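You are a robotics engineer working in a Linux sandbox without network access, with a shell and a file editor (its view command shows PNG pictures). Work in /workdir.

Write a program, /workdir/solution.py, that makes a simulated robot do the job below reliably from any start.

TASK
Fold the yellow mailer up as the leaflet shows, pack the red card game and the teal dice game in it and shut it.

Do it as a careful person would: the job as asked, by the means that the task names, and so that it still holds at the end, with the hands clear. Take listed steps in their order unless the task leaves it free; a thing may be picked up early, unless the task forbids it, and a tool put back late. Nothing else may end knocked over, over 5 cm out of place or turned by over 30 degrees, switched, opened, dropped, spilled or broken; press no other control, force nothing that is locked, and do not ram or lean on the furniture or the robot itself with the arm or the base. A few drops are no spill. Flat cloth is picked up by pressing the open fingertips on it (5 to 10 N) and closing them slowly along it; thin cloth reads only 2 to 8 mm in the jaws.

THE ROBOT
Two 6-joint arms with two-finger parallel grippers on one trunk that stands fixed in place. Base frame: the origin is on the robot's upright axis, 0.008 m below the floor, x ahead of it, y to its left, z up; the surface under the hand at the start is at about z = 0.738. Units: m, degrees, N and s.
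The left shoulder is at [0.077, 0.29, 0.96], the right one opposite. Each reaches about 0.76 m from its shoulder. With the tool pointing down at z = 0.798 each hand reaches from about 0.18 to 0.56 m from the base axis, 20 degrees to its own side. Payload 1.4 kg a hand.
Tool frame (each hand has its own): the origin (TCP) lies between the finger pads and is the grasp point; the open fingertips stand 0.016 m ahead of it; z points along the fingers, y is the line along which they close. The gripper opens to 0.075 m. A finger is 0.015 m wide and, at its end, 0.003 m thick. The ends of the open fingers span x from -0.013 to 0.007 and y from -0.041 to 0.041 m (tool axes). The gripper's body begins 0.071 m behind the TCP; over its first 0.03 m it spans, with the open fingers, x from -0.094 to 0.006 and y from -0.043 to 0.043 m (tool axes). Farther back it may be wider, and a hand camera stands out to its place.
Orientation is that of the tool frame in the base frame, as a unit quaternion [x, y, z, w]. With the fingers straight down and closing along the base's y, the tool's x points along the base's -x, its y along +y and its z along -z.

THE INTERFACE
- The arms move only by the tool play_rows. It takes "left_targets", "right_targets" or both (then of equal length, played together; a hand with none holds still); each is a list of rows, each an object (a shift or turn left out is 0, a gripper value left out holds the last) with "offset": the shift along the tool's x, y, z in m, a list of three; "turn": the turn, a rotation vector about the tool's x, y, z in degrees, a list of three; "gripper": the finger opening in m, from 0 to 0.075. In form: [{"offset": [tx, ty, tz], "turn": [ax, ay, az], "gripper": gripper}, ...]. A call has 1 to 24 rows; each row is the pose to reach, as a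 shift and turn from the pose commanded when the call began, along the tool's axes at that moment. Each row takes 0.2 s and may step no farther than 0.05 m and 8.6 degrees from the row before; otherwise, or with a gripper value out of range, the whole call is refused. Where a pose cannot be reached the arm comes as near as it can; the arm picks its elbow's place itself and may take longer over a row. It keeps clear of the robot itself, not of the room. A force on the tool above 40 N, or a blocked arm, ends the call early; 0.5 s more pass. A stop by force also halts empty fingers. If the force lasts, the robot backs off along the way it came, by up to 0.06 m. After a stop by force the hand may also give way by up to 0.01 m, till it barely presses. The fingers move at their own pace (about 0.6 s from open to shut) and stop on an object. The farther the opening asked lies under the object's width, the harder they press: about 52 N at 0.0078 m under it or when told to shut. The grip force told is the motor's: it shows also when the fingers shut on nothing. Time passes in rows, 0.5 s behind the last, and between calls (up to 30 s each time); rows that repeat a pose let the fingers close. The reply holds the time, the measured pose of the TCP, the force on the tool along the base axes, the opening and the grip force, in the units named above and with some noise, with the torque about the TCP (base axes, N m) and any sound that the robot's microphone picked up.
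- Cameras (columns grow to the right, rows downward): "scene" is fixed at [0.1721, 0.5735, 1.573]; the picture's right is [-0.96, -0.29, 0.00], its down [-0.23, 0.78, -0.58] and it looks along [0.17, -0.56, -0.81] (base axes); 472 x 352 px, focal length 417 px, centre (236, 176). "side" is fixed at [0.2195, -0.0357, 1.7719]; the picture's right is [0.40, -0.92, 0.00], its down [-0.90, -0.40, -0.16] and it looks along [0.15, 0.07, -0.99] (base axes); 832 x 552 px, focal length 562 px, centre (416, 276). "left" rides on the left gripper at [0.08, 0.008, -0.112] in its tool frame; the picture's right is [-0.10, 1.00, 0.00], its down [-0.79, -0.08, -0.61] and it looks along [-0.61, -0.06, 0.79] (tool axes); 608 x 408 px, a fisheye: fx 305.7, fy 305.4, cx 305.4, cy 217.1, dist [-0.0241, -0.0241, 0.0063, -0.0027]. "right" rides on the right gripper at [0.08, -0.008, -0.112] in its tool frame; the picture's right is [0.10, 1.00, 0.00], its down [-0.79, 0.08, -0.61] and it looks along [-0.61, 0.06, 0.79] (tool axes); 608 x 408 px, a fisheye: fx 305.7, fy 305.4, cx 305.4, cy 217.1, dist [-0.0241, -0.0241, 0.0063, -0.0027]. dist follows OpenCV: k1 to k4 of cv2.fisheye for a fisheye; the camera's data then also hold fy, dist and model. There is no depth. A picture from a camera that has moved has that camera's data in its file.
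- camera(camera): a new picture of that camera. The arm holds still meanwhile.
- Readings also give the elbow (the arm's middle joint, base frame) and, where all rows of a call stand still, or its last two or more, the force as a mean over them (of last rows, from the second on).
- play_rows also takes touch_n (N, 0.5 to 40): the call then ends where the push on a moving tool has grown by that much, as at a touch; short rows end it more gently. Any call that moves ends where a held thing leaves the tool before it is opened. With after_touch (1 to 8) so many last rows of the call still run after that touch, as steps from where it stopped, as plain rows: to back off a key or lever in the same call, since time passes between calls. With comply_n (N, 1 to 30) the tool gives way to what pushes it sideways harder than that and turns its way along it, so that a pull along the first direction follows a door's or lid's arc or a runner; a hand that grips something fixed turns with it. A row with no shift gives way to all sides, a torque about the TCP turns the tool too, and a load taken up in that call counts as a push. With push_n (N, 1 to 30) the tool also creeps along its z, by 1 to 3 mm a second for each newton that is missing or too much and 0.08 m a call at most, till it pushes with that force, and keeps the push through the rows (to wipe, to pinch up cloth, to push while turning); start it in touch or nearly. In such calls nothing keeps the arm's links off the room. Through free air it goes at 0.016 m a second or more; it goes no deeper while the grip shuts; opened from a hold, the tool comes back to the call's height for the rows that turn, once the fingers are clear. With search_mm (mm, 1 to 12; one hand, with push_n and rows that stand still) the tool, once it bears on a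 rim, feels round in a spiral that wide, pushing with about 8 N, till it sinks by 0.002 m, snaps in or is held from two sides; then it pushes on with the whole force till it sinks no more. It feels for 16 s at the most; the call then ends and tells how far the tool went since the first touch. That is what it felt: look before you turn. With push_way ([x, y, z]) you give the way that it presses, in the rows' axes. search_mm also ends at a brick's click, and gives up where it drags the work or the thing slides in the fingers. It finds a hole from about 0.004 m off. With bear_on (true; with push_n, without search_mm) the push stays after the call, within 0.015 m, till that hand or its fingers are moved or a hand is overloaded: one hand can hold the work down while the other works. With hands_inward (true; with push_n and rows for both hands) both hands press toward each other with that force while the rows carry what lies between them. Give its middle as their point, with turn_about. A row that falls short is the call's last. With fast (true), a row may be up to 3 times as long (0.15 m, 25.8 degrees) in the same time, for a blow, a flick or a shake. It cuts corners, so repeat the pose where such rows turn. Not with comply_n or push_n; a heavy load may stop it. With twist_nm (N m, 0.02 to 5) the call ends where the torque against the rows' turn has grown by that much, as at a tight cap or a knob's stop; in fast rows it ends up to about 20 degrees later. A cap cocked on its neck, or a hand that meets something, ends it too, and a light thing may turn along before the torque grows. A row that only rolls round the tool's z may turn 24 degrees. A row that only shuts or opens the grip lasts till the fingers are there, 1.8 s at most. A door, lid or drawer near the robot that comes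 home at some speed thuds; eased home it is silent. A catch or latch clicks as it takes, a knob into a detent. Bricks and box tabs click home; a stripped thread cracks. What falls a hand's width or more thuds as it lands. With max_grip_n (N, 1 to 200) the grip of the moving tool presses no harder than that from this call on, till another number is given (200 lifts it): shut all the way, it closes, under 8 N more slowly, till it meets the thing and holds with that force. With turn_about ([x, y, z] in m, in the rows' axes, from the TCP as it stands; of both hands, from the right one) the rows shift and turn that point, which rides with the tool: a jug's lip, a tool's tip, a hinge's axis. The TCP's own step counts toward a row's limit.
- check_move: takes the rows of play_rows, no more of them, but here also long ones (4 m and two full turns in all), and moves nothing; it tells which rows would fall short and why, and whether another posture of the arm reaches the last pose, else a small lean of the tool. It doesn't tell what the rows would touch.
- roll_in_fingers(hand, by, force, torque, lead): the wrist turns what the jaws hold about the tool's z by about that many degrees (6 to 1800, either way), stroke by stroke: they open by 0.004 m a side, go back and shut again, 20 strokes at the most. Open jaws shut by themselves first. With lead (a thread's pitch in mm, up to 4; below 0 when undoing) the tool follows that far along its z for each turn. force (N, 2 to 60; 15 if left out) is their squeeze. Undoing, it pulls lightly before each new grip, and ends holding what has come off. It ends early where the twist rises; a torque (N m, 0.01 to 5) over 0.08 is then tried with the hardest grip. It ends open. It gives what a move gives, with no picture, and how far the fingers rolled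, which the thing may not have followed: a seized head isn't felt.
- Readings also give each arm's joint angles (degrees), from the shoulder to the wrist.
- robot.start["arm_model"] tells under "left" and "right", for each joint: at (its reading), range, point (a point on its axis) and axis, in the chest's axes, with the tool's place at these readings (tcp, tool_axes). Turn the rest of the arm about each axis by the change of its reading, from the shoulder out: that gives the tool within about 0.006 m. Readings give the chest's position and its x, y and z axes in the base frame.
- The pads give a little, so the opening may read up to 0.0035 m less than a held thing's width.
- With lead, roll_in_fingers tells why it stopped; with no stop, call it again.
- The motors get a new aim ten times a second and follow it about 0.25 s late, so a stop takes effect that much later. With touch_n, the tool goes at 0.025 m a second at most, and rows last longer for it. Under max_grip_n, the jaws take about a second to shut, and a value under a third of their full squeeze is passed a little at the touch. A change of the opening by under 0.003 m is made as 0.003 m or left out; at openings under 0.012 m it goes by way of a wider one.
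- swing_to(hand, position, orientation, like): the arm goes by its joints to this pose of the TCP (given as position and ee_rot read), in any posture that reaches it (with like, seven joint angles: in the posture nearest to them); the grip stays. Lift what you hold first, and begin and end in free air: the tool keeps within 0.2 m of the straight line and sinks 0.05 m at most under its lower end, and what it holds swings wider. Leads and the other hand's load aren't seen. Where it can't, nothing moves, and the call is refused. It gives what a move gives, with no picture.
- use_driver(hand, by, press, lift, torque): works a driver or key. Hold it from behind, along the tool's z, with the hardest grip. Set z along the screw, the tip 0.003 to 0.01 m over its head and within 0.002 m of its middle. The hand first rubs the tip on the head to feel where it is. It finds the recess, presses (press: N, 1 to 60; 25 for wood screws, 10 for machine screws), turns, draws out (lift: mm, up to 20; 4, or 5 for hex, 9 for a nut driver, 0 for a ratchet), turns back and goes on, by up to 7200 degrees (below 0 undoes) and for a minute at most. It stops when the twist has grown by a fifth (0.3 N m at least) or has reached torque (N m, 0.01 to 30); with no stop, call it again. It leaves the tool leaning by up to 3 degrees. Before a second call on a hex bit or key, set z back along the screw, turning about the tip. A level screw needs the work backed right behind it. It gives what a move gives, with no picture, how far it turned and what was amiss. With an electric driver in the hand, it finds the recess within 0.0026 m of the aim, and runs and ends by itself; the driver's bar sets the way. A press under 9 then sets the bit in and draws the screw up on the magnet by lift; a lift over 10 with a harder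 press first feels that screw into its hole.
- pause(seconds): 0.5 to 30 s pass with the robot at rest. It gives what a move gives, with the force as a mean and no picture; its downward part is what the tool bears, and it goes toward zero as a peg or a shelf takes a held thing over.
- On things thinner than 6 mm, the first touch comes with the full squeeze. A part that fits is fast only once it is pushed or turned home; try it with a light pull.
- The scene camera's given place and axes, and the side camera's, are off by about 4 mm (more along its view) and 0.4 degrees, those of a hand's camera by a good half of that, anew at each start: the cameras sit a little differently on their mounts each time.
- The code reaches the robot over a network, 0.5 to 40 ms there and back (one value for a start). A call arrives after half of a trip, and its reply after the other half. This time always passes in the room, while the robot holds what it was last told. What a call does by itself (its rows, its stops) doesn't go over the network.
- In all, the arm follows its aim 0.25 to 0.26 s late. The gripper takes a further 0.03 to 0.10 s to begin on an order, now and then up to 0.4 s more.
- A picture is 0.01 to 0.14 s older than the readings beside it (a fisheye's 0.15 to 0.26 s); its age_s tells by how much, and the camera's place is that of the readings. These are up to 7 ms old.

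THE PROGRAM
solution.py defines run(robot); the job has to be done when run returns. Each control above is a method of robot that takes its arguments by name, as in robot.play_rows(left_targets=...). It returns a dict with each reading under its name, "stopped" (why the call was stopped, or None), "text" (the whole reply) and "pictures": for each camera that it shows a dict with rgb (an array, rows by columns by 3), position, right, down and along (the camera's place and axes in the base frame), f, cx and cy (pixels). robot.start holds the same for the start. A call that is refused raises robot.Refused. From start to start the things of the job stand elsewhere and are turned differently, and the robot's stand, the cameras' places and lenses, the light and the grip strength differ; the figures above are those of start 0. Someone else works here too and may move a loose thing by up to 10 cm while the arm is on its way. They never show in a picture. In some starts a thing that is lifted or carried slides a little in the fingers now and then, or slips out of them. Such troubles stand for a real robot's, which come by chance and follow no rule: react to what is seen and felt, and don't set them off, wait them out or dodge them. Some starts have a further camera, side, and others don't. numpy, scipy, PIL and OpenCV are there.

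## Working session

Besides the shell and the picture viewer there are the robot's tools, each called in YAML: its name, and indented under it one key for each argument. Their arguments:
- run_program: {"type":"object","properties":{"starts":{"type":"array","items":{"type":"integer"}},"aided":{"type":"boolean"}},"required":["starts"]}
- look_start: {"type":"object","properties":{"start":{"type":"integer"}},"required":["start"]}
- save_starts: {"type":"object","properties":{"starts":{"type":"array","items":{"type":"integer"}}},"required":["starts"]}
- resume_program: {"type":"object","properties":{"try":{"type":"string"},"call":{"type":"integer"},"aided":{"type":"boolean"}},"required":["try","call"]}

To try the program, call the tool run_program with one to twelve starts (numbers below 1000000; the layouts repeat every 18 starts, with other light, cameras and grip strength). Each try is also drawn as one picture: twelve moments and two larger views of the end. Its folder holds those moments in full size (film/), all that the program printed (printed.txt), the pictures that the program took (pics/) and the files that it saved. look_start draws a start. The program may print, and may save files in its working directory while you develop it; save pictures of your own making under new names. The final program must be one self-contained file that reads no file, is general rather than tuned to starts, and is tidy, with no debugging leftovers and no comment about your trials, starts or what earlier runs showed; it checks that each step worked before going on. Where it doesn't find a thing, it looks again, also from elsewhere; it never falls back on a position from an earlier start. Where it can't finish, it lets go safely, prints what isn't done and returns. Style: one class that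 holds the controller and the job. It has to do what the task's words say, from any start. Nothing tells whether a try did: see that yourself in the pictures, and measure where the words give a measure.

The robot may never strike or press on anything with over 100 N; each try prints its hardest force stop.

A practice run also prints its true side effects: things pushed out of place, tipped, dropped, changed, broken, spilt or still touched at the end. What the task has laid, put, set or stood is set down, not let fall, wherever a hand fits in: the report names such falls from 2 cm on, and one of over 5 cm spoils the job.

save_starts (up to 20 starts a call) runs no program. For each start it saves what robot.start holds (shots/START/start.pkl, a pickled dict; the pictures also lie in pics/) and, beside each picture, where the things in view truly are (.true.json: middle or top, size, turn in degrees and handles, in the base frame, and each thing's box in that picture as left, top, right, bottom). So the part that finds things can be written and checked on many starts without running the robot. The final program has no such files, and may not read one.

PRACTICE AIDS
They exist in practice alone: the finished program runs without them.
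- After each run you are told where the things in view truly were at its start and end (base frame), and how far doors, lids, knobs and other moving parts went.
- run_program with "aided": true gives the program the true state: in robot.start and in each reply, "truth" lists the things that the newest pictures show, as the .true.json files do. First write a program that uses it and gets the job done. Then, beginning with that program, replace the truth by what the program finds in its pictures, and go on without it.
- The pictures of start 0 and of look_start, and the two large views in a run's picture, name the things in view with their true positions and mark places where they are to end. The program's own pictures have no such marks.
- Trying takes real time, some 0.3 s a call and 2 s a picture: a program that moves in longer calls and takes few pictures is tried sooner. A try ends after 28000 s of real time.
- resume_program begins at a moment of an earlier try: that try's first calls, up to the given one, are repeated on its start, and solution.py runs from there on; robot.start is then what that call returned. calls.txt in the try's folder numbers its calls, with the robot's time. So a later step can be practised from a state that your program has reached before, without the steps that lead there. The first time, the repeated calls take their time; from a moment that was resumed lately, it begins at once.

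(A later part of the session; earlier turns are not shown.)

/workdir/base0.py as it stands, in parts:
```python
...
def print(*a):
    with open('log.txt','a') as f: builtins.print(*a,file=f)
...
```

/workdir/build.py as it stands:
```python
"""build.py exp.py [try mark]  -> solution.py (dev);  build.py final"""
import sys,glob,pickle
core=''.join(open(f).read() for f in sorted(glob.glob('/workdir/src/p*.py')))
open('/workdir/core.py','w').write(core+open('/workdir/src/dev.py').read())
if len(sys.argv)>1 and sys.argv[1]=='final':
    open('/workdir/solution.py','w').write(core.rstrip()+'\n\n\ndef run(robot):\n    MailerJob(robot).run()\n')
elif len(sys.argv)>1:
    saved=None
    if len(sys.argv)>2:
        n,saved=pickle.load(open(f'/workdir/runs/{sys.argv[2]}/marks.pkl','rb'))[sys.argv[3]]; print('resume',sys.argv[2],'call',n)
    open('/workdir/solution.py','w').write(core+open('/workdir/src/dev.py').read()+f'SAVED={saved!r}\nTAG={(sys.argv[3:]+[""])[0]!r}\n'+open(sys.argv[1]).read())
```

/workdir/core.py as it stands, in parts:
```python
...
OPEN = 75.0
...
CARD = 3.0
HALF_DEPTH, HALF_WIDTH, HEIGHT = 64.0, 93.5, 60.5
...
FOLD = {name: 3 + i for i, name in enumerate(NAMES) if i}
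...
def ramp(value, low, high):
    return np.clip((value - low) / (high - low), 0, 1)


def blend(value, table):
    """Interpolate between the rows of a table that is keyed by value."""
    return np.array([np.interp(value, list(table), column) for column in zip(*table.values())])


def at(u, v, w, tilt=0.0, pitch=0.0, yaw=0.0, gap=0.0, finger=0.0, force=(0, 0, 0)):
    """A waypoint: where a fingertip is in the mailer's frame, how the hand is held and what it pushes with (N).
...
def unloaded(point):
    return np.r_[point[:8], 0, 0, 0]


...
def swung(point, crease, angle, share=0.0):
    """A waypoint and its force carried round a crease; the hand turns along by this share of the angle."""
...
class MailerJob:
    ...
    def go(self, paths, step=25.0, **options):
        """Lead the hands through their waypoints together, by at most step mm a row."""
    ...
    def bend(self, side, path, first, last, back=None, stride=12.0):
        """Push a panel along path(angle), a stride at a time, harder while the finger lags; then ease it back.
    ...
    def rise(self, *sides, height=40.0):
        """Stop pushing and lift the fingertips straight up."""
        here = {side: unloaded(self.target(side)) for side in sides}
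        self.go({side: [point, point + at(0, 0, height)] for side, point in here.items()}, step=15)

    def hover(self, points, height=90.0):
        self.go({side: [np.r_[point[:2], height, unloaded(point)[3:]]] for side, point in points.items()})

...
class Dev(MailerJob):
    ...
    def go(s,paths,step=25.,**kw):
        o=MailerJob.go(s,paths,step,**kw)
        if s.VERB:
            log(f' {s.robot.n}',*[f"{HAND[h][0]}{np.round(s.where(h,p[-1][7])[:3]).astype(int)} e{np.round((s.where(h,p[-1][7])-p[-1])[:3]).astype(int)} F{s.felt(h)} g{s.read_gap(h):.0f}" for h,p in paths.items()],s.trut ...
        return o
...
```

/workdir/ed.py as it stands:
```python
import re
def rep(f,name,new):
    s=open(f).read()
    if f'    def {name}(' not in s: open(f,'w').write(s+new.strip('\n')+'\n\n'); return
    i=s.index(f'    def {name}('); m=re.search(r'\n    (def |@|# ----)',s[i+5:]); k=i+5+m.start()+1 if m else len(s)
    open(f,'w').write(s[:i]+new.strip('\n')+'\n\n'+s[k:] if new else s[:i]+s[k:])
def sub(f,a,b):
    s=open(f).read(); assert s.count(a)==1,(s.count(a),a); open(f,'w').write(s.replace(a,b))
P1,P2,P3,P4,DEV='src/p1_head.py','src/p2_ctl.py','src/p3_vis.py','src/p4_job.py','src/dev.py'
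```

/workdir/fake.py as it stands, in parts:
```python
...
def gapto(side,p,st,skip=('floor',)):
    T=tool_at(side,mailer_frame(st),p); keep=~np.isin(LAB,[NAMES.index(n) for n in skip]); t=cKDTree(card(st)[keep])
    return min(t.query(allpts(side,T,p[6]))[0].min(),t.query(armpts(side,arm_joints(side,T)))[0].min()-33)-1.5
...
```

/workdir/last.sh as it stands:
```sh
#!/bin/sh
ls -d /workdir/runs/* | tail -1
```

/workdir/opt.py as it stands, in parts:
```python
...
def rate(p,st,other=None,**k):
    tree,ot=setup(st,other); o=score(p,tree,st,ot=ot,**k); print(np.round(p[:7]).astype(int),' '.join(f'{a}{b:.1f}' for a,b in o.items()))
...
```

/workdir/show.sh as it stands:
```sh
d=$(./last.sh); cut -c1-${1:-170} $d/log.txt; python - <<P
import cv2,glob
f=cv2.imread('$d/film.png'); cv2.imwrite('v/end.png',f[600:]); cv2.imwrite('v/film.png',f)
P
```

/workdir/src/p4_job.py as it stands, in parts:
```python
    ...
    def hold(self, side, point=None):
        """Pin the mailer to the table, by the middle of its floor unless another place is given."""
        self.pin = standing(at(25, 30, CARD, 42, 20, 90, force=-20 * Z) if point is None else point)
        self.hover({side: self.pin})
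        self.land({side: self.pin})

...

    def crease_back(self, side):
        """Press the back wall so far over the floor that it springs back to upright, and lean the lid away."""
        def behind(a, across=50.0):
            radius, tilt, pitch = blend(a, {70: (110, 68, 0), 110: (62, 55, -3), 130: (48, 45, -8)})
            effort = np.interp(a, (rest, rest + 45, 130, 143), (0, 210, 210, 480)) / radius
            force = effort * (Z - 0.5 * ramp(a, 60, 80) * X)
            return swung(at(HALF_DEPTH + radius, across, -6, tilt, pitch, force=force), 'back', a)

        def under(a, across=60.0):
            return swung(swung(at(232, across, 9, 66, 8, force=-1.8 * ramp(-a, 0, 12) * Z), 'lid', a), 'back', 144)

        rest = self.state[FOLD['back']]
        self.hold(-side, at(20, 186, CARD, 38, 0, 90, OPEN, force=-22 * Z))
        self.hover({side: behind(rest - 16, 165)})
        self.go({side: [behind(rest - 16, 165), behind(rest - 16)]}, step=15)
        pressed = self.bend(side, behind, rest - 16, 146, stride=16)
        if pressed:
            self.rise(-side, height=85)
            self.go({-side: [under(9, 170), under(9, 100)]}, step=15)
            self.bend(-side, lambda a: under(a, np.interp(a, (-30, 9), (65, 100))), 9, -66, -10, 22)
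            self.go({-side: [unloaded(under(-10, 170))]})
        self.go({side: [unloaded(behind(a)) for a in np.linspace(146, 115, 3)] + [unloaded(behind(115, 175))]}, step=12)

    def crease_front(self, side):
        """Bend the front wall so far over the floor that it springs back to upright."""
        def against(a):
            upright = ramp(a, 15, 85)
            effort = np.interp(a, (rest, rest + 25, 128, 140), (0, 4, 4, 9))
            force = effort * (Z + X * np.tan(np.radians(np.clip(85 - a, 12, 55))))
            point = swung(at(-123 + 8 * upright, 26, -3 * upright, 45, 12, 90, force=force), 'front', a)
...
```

```bash
cd /workdir && ./show.sh 150
```

```text
 141 l[19 186 91] e[-1 0 1] F[0. -0. -0.4] g75 front=89 back=36 Lfe=-19 Rfe=-19 M[396 -29 733] -11
 142 l[24 186 44] e[4 0 2] F[0. -0. -0.4] g75 
 143 l[23 186 15] e[3 0 2] F[-0. -0.1 -0.5] g75 
 145 l[22 187 8] e[2 1 1] F[-0.4 -0.1 -22.2] g75 
 146 r[171 166 91] e[0 1 1] F[-0.6 -0.1 -0. ] g0 lid=-0 Lt=-0 Rw=19
 147 r[168 52 26] e[-2 2 -6] F[-0.4 0.3 0. ] g0 back=37
 148 r[164 52 41] e[-1 2 -6] F[-0.5 0.4 -0. ] g0 back=42 Lo=1 M[396 -29 735] -11 tilt1
 149 r[158 51 51] e[-2 1 -4] F[-0.6 0.6 0.2] g0 back=45 Lt=0 M[396 -29 737] -11 tilt2
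 150 r[150 49 64] e[-4 -1 -3] F[-0.4 0.5 0.6] g0 back=49 lid=0 Lo=2 Lt=1 M[396 -29 739] -11 tilt3
 151 r[138 49 78] e[-5 -1 -1] F[-0.1 0.1 0.6] g0 back=54 lid=1 Li=1 Rw=20 M[396 -29 741] -11 tilt4
 152 r[123 50 89] e[-6 0 -2] F[-0.3 -0.1 0.5] g0 back=61 lid=2 Rw=21 M[396 -29 742] -11 tilt4
 153 r[107 51 96] e[-5 1 -5] F[-0.1 -0.9 0.5] g0 back=69 Lbe=-0 Rw=19
 154 r[85 53 91] e[-5 3 -6] F[-0.6 -1.1 0.1] g0 back=81 lid=3 Lt=-0 Li=0 M[396 -29 736] -11 tilt2
 155 r[69 53 83] e[-1 3 -4] F[-1.4 -0.2 -0.4] g0 back=92 Lo=0 M[396 -29 733] -11
 156 r[56 52 72] e[-1 2 -1] F[-1.5 -0.1 -1.1] g0 back=103
 157 r[52 51 59] e[5 1 0] F[-2. -0.2 -1.9] g0 back=110 lid=2
 158 r[36 50 50] e[-5 0 2] F[-0.9 -0.4 -3.9] g0 back=128
 159 r[27 50 42] e[-3 0 5] F[-1.2 -1. -11.9] g0 back=140 Lbe=-6 Rbe=-6
 160 r[25 50 40] e[-3 0 5] F[-0.9 -1. -12.1] g0 back=142 Lbe=-10 Rbe=-10
 161 l[19 185 90] e[-1 -1 -2] F[-0.3 0.8 0.6] g75 back=144 Lbe=-17 Rbe=-17
 162 l[-85 109 75] e[-1 9 -4] F[1.8 -5.9 -1.2] g0 back=147 lid=-1 Lw=-2 Rbe=-24 M[395 -31 733] -10
 163 l[-74 101 92] e[1 10 -5] F[1.7 -6.1 -0.6] g0 lid=-3 Lw=-27 Rbe=-26 M[393 -31 733] -9
 164 l[-59 91 106] e[8 7 -2] F[0.5 -3. 0.6] g0 lid=-9 Lw=-44 Rbe=-27
 165 l[-47 84 115] e[5 10 -6] F[2. -4.3 1.8] g0 lid=-15 Lw=-65 M[393 -31 734] -9
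 166 l[-25 70 132] e[13 2 2] F[0. -0.2 1.7] g0 back=148 lid=-2 Lbe=-27 Lw=-41 M[393 -32 733] -9
 167 l[4 69 143] e[10 4 0] F[0.1 -0.7 0.7] g0 Lbe=-28 Rbe=-28
 168 l[30 67 144] e[4 2 -1] F[-0. -0.5 0.3] g0 
 169 l[-36 68 129] e[2 2 -2] F[-0. -0.4 -0.1] g0 
 170 l[-65 170 109] e[0 0 0] F[0.5 -0.3 -0. ] g0 Rbe=-29
 171 r[46 175 56] e[0 0 -1] F[0.1 0.2 0.2] g0 Lbe=-13 Rbe=-12 M[372 -31 733] -16
look [372.9 -34.2 732.4 -16.6 87.2 87.7] d [-22.3 -4.5 -5.4] 0.82 335 lid=-1 Lt=-0 Lfe=-19 Lw=-41 Rfe=-19 Rbe=-12 Rw=19 M[372 -31 733] -16
== MARK back call 174 t 233.8 lid=-1 Lt=-0 Lfe=-19 Lw=-41 Rfe=-19 Rbe=-12 Rw=19 M[372 -31 733] -16
  KEY 181 right hand out of reach, approached as far as the arm can row 2 (row 2: the arm would meet the robot's body; short by 0.004 m and 1.0 degree
Traceback (most recent call last):
  File "solution.py", line 925, in run
    try: experiment(j)
         ~~~~~~~~~~^^^
  File "solution.py", line 944, in experiment
    j.VERB=False; j.go({-W:[at(-20,260,150,25,10,60,OPEN)]}); j.nick(W,at(-10,151,CARD,0,17,0,0,-1),56,44); chk(j,'flap',9,Ri=13)
                                                              ~~~~~~^^^^^^^^^^^^^^^^^^^^^^^^^^^^^^^^^^^^^^
  File "solution.py", line 730, in nick
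    self.land({side: anchor})
    ~~~~~~~~~^^^^^^^^^^^^^^^^
  File "solution.py", line 480, in land
    self.go({side: [unloaded(point), point] for side, point in points.items()}, step=8)
    ~~~~~~~^^^^^^^^^^^^^^^^^^^^^^^^^^^^^^^^^^^^^^^^^^^^^^^^^^^^^^^^^^^^^^^^^^^^^^^^^^^^
  File "solution.py", line 911, in go
    o=MailerJob.go(s,paths,step,**kw)
  File "solution.py", line 387, in go
    return self.play({side: [self.lead(side, row) for row in rows[side]] for side in rows}, **options)
           ~~~~~~~~~^^^^^^^^^^^^^^^^^^^^^^^^^^^^^^^^^^^^^^^^^^^^^^^^^^^^^^^^^^^^^^^^^^^^^^^^^^^^^^^^^^
  File "solution.py", line 917, in play
    o=MailerJob.play(s,plan,**kw)
  File "solution.py", line 423, in play
    raise RuntimeError('a move ended early')
RuntimeError: a move ended early

END t 244.0 calls 181 front=88 back=88 Lt=-0 Lfe=-19 Lw=-41 Rfe=-19 Rbe=-12 Rw=19 M[372 -31 733] -16
```

```bash
cd /workdir && python - <<'E'
from ed import *
rep(P4,'crease_back','''
    def crease_back(self, side):
        """Press the back wall so far over the floor that it springs back to upright, and lean the lid away."""
        def behind(a, across=50.0):
            radius, tilt, pitch = blend(a, {70: (110, 68, 0), 110: (62, 55, -3), 130: (48, 45, -8)})
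            effort = np.interp(a, (rest, rest + 45, 130, 143), (0, 210, 210, 480)) / radius
            force = effort * (Z - 0.5 * ramp(a, 60, 80) * X)
            return swung(at(HALF_DEPTH + radius, across, -6, tilt, pitch, force=force), 'back', a)

        def astride(a, across=62.0, gap=4.0):
            point = swung(at(0, 0, 0, 72, 0, 90), 'back', -90, 1)
            point = at(215, across, CARD / 2, *point[3:6], gap, force=-2.2 * ramp(-a, 0, 12) * Z)
            return swung(swung(point, 'lid', a, 1), 'back', 145, 1)

        rest, flap = self.state[FOLD['back']], at(20, 186, CARD, 38, 0, 90, OPEN, force=-22 * Z)
        self.hold(-side, flap)
        self.hover({side: behind(rest - 16, 165)})
        self.go({side: [behind(rest - 16, 165), behind(rest - 16)]}, step=15)
        if not self.bend(side, behind, rest - 16, 146, stride=16):
            raise RuntimeError('the back wall would not fold')
        self.rise(-side, height=85)
        self.go({-side: [astride(3, 165, 55), astride(3, 62, 55), astride(0)]}, step=15)
        self.bend(-side, astride, 0, -68, stride=22)
        self.go({-side: [unloaded(astride(*way)) for way in ((-45, 62, 4), (-30, 62, 50), (-30, 165, 50))]}, step=15)
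        self.hold(-side, flap)
        self.go({side: [swung(at(HALF_DEPTH + 42, across, -6, 55, -8), 'back', a)
                        for a, across in ((130, 55), (110, 70), (95, 85), (85, 175))]}, step=12)
        self.rise(-side)
''')
E
cat > t.py <<'E'
from opt import *
def astride(a, across=62.0, gap=4.0,tilt=72):
    point = swung(at(0, 0, 0, tilt, 0, 90), 'back', -90, 1)
    point = at(215, across, CARD / 2, *point[3:6], gap)
    return swung(swung(point, 'lid', a, 1), 'back', 145, 1)
for t in (72,60):
  for a,ac,g in ((3,165,55),(3,62,55),(-35,62,40),(-68,62,40)): rate(astride(a,ac,g,t),mk(400,0,0,front=88,back=145,lid=min(a,0),Lw=15,Lbe=-25))
for a,ac in ((145,50),(130,55),(110,70),(95,85),(90,130),(85,175)): p=swung(at(106,ac,-6,55,-8),'back',a); st=mk(400,0,0,front=88,back=max(a,87),lid=-32,Lbe=-12); print('%.0f'%gapto(1,p,st,['floor','back',('back ear',1)]),end=' '); rate(p,st)
E
python build.py; python t.py
```

```text
[-62 165  84  80  15 147  55] card4.3 low1.3 joint-4.1 arm7.7
[-62  62  84  80  15 147  55] card0.6 low1.6 joint-2.1 arm5.2
[-16  62 122  73   6 109  40] card0.5 low3.1 joint1.7 arm5.2
[ 36  62 125  72  -4  78  40] card0.5 low3.1 joint1.3 arm5.2
[-62 165  84  73  25 144  55] card5.1 low2.1 joint-2.0 arm9.6
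[-62  62  84  73  25 144  55] card1.3 low2.9 joint-2.2 arm5.6
[-16  62 122  62  10 107  40] card1.0 low5.2 joint2.6 arm5.6
[ 36  62 125  61  -6  79  40] card1.0 low5.1 joint2.3 arm5.6
11 [34 50 32 55 -8  0  0] card0.3 low1.9 joint2.7 arm5.0
10 [43 55 38 55 -8  0  0] card0.2 low2.4 joint2.7 arm4.6
2 [57 70 44 55 -8  0  0] card0.2 low2.7 joint2.6 arm3.8
-1 [68 85 44 55 -8  0  0] card-0.0 low2.7 joint2.0 arm3.7
30 [ 72 130  44  55  -8   0   0] card1.5 low2.1 joint1.1 arm6.0
39 [ 75 175  43  55  -8   0   0] card4.3 low1.1 joint-0.2 arm8.5
```

```bash
cd /workdir && ls && cat src/p1_head.py
```

```text
base0.py
build.py
cal1.pkl
cal1.py
cal2.pkl
cal2.py
cal3.py
cal4.py
core.py
d1.py
d2.py
dry.py
e1.py
e10.py
e11.py
e2.py
e3.py
e4.py
e5.py
e6.py
e7.py
e8.py
e9.py
ed.py
fake.py
fr.py
k1.py
k2.py
kin0.py
lag.py
last.sh
lib_dev.py
mont.py
offl.py
opt.py
pics
runs
shots
show.sh
solution.py
src
start0
t.py
t1.py
t2.pkl
t2.py
t3.py
t4.py
v
"""Fold a roll-end mailer from its flat blank, pack two games into it and shut it.

Lengths are in mm and angles in degrees. The mailer's frame sits on the table under the middle of
its floor: u runs toward the lid, v to the left, w up. A waypoint of a hand is written for the left
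hand and mirrored for the right one, so that positive v always means the hand's own side.
"""
import cv2
import numpy as np
from scipy.ndimage import map_coordinates
from scipy.optimize import least_squares
from scipy.spatial.transform import Rotation

X, Y, Z = np.eye(3)
LEFT, RIGHT = 1, -1
HAND = {LEFT: 'left', RIGHT: 'right'}
DOWN = np.diag([-1.0, 1.0, -1.0])
FINGERTIP = 16.0
OPEN = 75.0
JOINT_RANGE = np.array([[-148, -88, 2, -88, 2, -118], [173, 118, 175, 88, 178, 118]], float)
JOINT_LAG = np.array([0.25, 0.82, 0.47, 0.44, 0.53, 0.43])
JOINT_STIFFNESS = np.array([72, 72, 72, 10, 12, 12.0])  # N m per radian
FLEX = 0.09  # how much the links bend, unseen, for each degree that a joint gives way
TABLE_GUESS = 730.0

# Errors of an arm: six joint offsets, shift of its base, sag of shoulder and wrist, seat of its camera.
ARM_ERROR = np.r_[np.zeros(9), 1.2, 8.5, np.zeros(6)]
ARM_SPREAD = np.r_[1.5, 1.5, 1.5, 3, 3, 3, 12, 6, 6, 1.0, 3.0, 3, 3, 3, 0.3, 0.3, 0.3]

CARD = 3.0
HALF_DEPTH, HALF_WIDTH, HEIGHT = 64.0, 93.5, 60.5
EAR_HINGE, EAR_TIP, SIDE_TIP, WING_HINGE, LID_LENGTH = 90.0, 148.5, 215.0, 82.0, 125.5


def both_sides(half):
    return half + [(u, -v) for u, v in reversed(half)]


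def blank_panels():
    """Each panel of the flat blank: its parent, a point of its crease, the way it extends, its outline."""
    panels = {
        'floor': (None, (0, 0), (1, 0), both_sides([(-64, 93.5), (64, 93.5)])),
        'front': ('floor', (-64, 0), (-1, 0), both_sides([(-64, 90), (-123, 90), (-123, 10), (-114, 4)])),
        'back': ('floor', (64, 0), (1, 0), both_sides([(64, 90), (123.5, 90)])),
        'lid': ('back', (123.5, 0), (1, 0), both_sides([(123.5, 82), (249, 82)])),
        'tuck': ('lid', (249, 0), (1, 0), both_sides([(249, 78), (281, 78), (295, 72), (301, 58)])),
    }
    ear = [(67, 90), (67, 144), (71, 148.5), (106, 148.5), (119, 123), (121, 90)]
    tab = [(62, 159), (59.5, 215), (46, 215), (45, 218), (23, 218), (22, 215)]
    wing = [(126, 82), (128, 92), (133, 101), (142, 110), (156, 120), (178, 131.5), (225, 131.5), (241.5, 82)]
    for side in HAND:
        for name, parent, crease, outline in (
                ('outer', 'floor', 93.5, [(-66, 93.5), (66, 93.5), (66, 152.5), (-66, 152.5)]),
                ('top', ('outer', side), 152.5, [(-62, 152.5), (62, 152.5), (62, 159), (-62, 159)]),
                ('inner', ('top', side), 159, tab + [(-u, v) for u, v in reversed(tab)]),
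                ('front ear', 'front', 90, [(-u, v) for u, v in ear]),
                ('back ear', 'back', 90, ear),
                ('wing', 'lid', 82, wing)):
            panels[name, side] = (parent, (0, side * crease), (0, side), [(u, side * v) for u, v in outline])
    return panels


PANELS = blank_panels()
NAMES = list(PANELS)
# The mailer's state is x, y, table height, yaw and then the fold angle of each panel; FOLD indexes these.
FOLD = {name: 3 + i for i, name in enumerate(NAMES) if i}


def blank_chart():
    """Which panel lies at each half millimetre of the flat blank (-1 for none)."""
    chart = np.full((1280, 1280), -1, np.int32)
    for i, (_, _, _, outline) in enumerate(PANELS.values()):
        cv2.fillPoly(chart, [np.round(np.array(outline)[:, ::-1] * 2 + 640).astype(np.int32)], i)
    return chart


def blank_rims(spacing=5.0):
    """Samples along the rims of all panels: panel number, place and outward direction in the flat blank."""
    samples = []
    for i, (_, _, _, outline) in enumerate(PANELS.values()):
        corners = np.c_[outline, np.full(len(outline), CARD / 2)]
        following = np.roll(corners, -1, 0)
        winding = np.sign(np.cross(corners, following)[:, 2].sum())
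        for a, b in zip(corners, following):
            count = int(np.linalg.norm(b - a) / spacing)
            outward = winding * np.cross(unit(b - a), Z)
            samples += [(i, a + (b - a) * (k + 0.5) / count, outward) for k in range(count)]
    return [np.array(column) for column in zip(*samples)]


def hangs_on(name, crease):
    return name == crease or (name is not None and hangs_on(PANELS[name][0], crease))


def unit(vector):
    return vector / (np.linalg.norm(vector, axis=-1, keepdims=True) + 1e-12)


def turn(axis, angle=1.0):
    return cv2.Rodrigues(np.radians(angle) * np.asarray(axis, float))[0]


def pose(axes=np.eye(3), origin=(0, 0, 0)):
    matrix = np.eye(4)
    matrix[:3, :3], matrix[:3, 3] = axes, origin
    return matrix


def carry(matrix, points):
    return np.asarray(points, float) @ matrix[:3, :3].T + matrix[:3, 3]


def nudged(matrix, change):
    """The pose shifted by change[:3] and turned about its own origin by change[3:], along the base axes."""
    return pose(turn(change[3:]) @ matrix[:3, :3], matrix[:3, 3] + change[:3])


def difference(a, b):
    return np.r_[a[:3, 3] - b[:3, 3], Rotation.from_matrix(a[:3, :3] @ b[:3, :3].T).as_rotvec(degrees=True)]


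def polar(radius, angle):
    return radius * np.cos(np.radians(angle)), radius * np.sin(np.radians(angle))


CHART = blank_chart()
RIM_PANEL, RIM_PLACE, RIM_OUTWARD = blank_rims()
MOVED_BY = np.array([[hangs_on(name, crease) for crease in NAMES] for name in NAMES])


def mailer_frame(state):
    return pose(turn(Z, state[3]), state[:3])


def panel_poses(state):
    """The pose that takes each panel from the flat blank to the base frame, and its crease's point and axis."""
    poses, pivots, axes = [mailer_frame(state)], [state[:3]], [Z]
    for name in NAMES[1:]:
        parent, point, way, _ = PANELS[name]
        above, pivot, axis = poses[NAMES.index(parent)], np.r_[point, CARD / 2], np.r_[way[1], -way[0], 0]
        bend = turn(axis, state[FOLD[name]])
        poses.append(above @ pose(bend, pivot - bend @ pivot))
        pivots.append(carry(above, pivot))
        axes.append(above[:3, :3] @ axis)
    return np.array(poses), np.array(pivots), np.array(axes)


def first_hit(poses, eye, rays):
    """For each ray from the eye, the nearest panel that it meets (-1 for none) and how far away."""
    start = np.einsum('pji,pj->pi', poses[:, :3, :3], eye - poses[:, :3, 3])[:, None]
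    way = rays @ poses[:, :3, :3]
    reach = (CARD / 2 - start[..., 2]) / (way[..., 2] + 1e-12)
    cell = np.clip((start[..., :2] + reach[..., None] * way[..., :2]) * 2 + 640.5, 0, 1279).astype(int)
    met = (CHART[cell[..., 0], cell[..., 1]] == np.arange(len(poses))[:, None]) & (reach > 0)
    reach = np.where(met, reach, 1e6)
    return np.where(met.any(0), reach.argmin(0), -1), reach.min(0)


def arm_chain(side, joints):
    """The tool's pose at these joint angles, and the places of shoulder, elbow and both wrist joints."""
    axes = turn(Z, -side * joints[0])
    places = [np.array([60.0, 300.0 * side, 960.0]) + axes @ [20, 0, 0]]
    for angle, link in ((joints[1], [0, 0, 264]), (joints[2] - 90, [245, 0, 60]), (joints[3], [74, 0, 0])):
        axes = axes @ turn(Y, angle)
        places.append(places[-1] + axes @ link)
    axes = axes @ turn(Z, side * (joints[4] - 90)) @ turn(X, -side * joints[5]) @ turn(Y, 90)
    return pose(axes, places[-1] + axes @ [44, 0, 166.4]), places


def arm_joints(side, tool):
    """The joint angles that put the tool at this pose, whatever their ranges."""
    axes = tool[:3, :3]
    wrist = carry(tool, [-44, 0, -166.4]) - [60, 300 * side, 960]
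    heading = np.degrees(np.arctan2(wrist[1], wrist[0]))
    plane = turn(Z, heading)
    along = plane.T @ axes[:, 2]
    yaw, pitch = np.degrees([np.arcsin(np.clip(along[1], -1, 1)), np.arctan2(-along[2], along[0])])
    hand = plane @ turn(Y, pitch)
    rest = (hand @ turn(Z, yaw)).T @ axes @ turn(Y, -90)
    out, _, up = plane.T @ (wrist - hand @ [74, 0, 0]) - [20, 0, 0]
    upper, fore, span = 264.0, np.hypot(245, 60), np.hypot(out, up)
    lift = np.arccos(np.clip((upper ** 2 + span ** 2 - fore ** 2) / (2 * upper * span), -1, 1))
    bend = np.arccos(np.clip((upper ** 2 + fore ** 2 - span ** 2) / (2 * upper * fore), -1, 1))
    shoulder = 90 - np.degrees(np.arctan2(up, out) + lift)
    elbow = 180 - np.degrees(bend - np.arctan2(60, 245))
    roll = np.degrees(np.arctan2(rest[2, 1], rest[1, 1]))
    return np.array([-side * heading, shoulder, elbow, pitch - shoulder - elbow + 90, 90 + side * yaw, -side * roll])


def joint_errors(joints, error):
    """How far each joint truly stands beyond its reading: an offset, and sag under the hand's weight."""
    upper, fore, hand = np.radians(np.cumsum(joints[1:4]) - [0, 90, 90])
    overhang = (0.074 + 0.03 * np.sin(np.radians(joints[4]))) * np.cos(hand)
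    stretch = 0.264 * np.sin(upper) + 0.25 * np.cos(fore) + overhang
    return error[:6] + [0, error[9] * (stretch - 0.35), 0, error[10] * (overhang - 0.05), 0, 0]


def true_tool(side, joints, error):
    return pose(origin=error[6:9]) @ arm_chain(side, joints + joint_errors(joints, error))[0]


def joints_for(side, tool, error):
    """The readings at which the tool truly has this pose."""
    true = arm_joints(side, pose(origin=-error[6:9]) @ tool)
    return true - joint_errors(true - error[:6], error)


def levers(side, joints, pad):
    """How far a fingertip, pad mm out from the tool's middle, moves (m) for a radian of each joint."""
    tips = [carry(arm_chain(side, joints + step)[0], [0, side * pad, FINGERTIP]) for step in np.eye(7, 6) * 0.01]
    return np.degrees(np.array(tips[:6]) - tips[6]) / 10


def hand_parts(side, gap):
    """The corners of the convex parts of a hand in its tool frame: fingers, rail, motor and camera."""
    def block(xs, ys, zs):
        return np.array([(x, y, z) for x in xs for y in ys for z in zs], float)

    levels = ((16, -5, 3), (-6, -27, 6.5), (-45, -92, 20), (-58, -92, 22))
    parts = [np.vstack([block((6, back), (jaw * gap / 2, jaw * (gap / 2 + thick)), [z]) for z, back, thick in pair])
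             for jaw in (1, -1) for pair in zip(levels, levels[1:])]
    return parts + [block((-94, 6), (-43, 43), (-58, -80)), block((-72, -16), (-28, 28), (-80, -195)),
                    block((64, 98), (side * 7 - 17, side * 7 + 17), (-104, -136))]


def project(view, points):
    """The pixels (column, row) at which a camera sees these points of the base frame."""
    lens = view['lens']
    x, y, z = np.moveaxis((points - view['pose'][:3, 3]) @ view['pose'][:3, :3], -1, 0)
    if lens.get('model') == 'fisheye':
        radius = np.hypot(x, y) + 1e-9
        angle = np.minimum(np.arctan2(radius, z), 1.5)
        scale = angle * np.polyval(np.r_[np.asarray(lens['dist'])[::-1], 1], angle ** 2) / radius
    else:
        scale = 1 / np.maximum(z, 1.0)
    return np.stack([lens['cx'] + lens['f'] * scale * x, lens['cy'] + lens.get('fy', lens['f']) * scale * y], -1)


def sample(image, pixels, outside=0.0):
    return map_coordinates(image, [pixels[..., 1], pixels[..., 0]], order=1, cval=outside)


def ramp(value, low, high):
    return np.clip((value - low) / (high - low), 0, 1)


def blend(value, table):
    """Interpolate between the rows of a table that is keyed by value."""
    return np.array([np.interp(value, list(table), column) for column in zip(*table.values())])


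def at(u, v, w, tilt=0.0, pitch=0.0, yaw=0.0, gap=0.0, finger=0.0, force=(0, 0, 0)):
    """A waypoint: where a fingertip is in the mailer's frame, how the hand is held and what it pushes with (N).

    tilt leans the hand out to its own side, pitch leans it back toward the robot, and yaw swings its
    camera from the robot's side outward. finger picks the pad that is meant: +1 the outer one (the far
    one at yaw 90), -1 the other one, 0 the middle between them.
    """
    return np.array([u, v, w, tilt, pitch, yaw, gap, finger, *force], float)


def pushing(u=0.0, v=0.0, w=0.0):
    return at(0, 0, 0, force=(u, v, w))


def unloaded(point):
    return np.r_[point[:8], 0, 0, 0]


def tool_at(side, frame, point):
    u, v, w, tilt, pitch, yaw, gap, finger = point[:8]
    axes = turn(X, -side * tilt) @ turn(Y, -pitch) @ turn(Z, -side * yaw) @ DOWN
    return frame @ pose(axes, [u, side * v, w] - axes @ [0, side * finger * gap / 2, FINGERTIP])


def standing(point):
    """The waypoint raised so that its height is that of the fingertips' lowest corner."""
    corners = carry(tool_at(LEFT, np.eye(4), point), np.vstack(hand_parts(LEFT, point[6])[:6]))
    return point + at(0, 0, point[2] - corners[:, 2].min())


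def waypoint_of(side, frame, tool, gap, finger=0.0, force=(0, 0, 0)):
    local = np.linalg.inv(frame) @ tool
    u, v, w = carry(local, [0, side * finger * gap / 2, FINGERTIP])
    tilt, pitch, yaw = Rotation.from_matrix(local[:3, :3] @ DOWN).as_euler('XYZ', degrees=True)
    return at(u, side * v, w, -side * tilt, -pitch, -side * yaw, gap, finger, force)


def swung(point, crease, angle, share=0.0):
    """A waypoint and its force carried round a crease; the hand turns along by this share of the angle."""
    _, place, way, _ = PANELS[crease if crease in PANELS else (crease, LEFT)]
    pivot, axis = np.r_[place, CARD / 2], np.array([way[1], -way[0], 0])
    bend = turn(axis, angle)
    axes = turn(axis, share * angle) @ tool_at(LEFT, np.eye(4), point)[:3, :3]
    held = waypoint_of(LEFT, np.eye(4), pose(axes), 0)[3:6]
    return np.r_[pivot + bend @ (point[:3] - pivot), held, point[6:8], bend @ point[8:]]


def viewpoint(eye, subject):
    """The waypoint that puts a hand's camera at eye, with the subject just above the open fingers."""
    u, v, w = np.subtract(subject, eye)
    axes = turn(Z, np.degrees(np.arctan2(v, u))) @ turn(Y, 22 - np.degrees(np.arctan2(np.hypot(u, v), -w))) @ DOWN
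    return waypoint_of(LEFT, np.eye(4), pose(axes, eye - axes @ [80, 7, -112]), OPEN)
```

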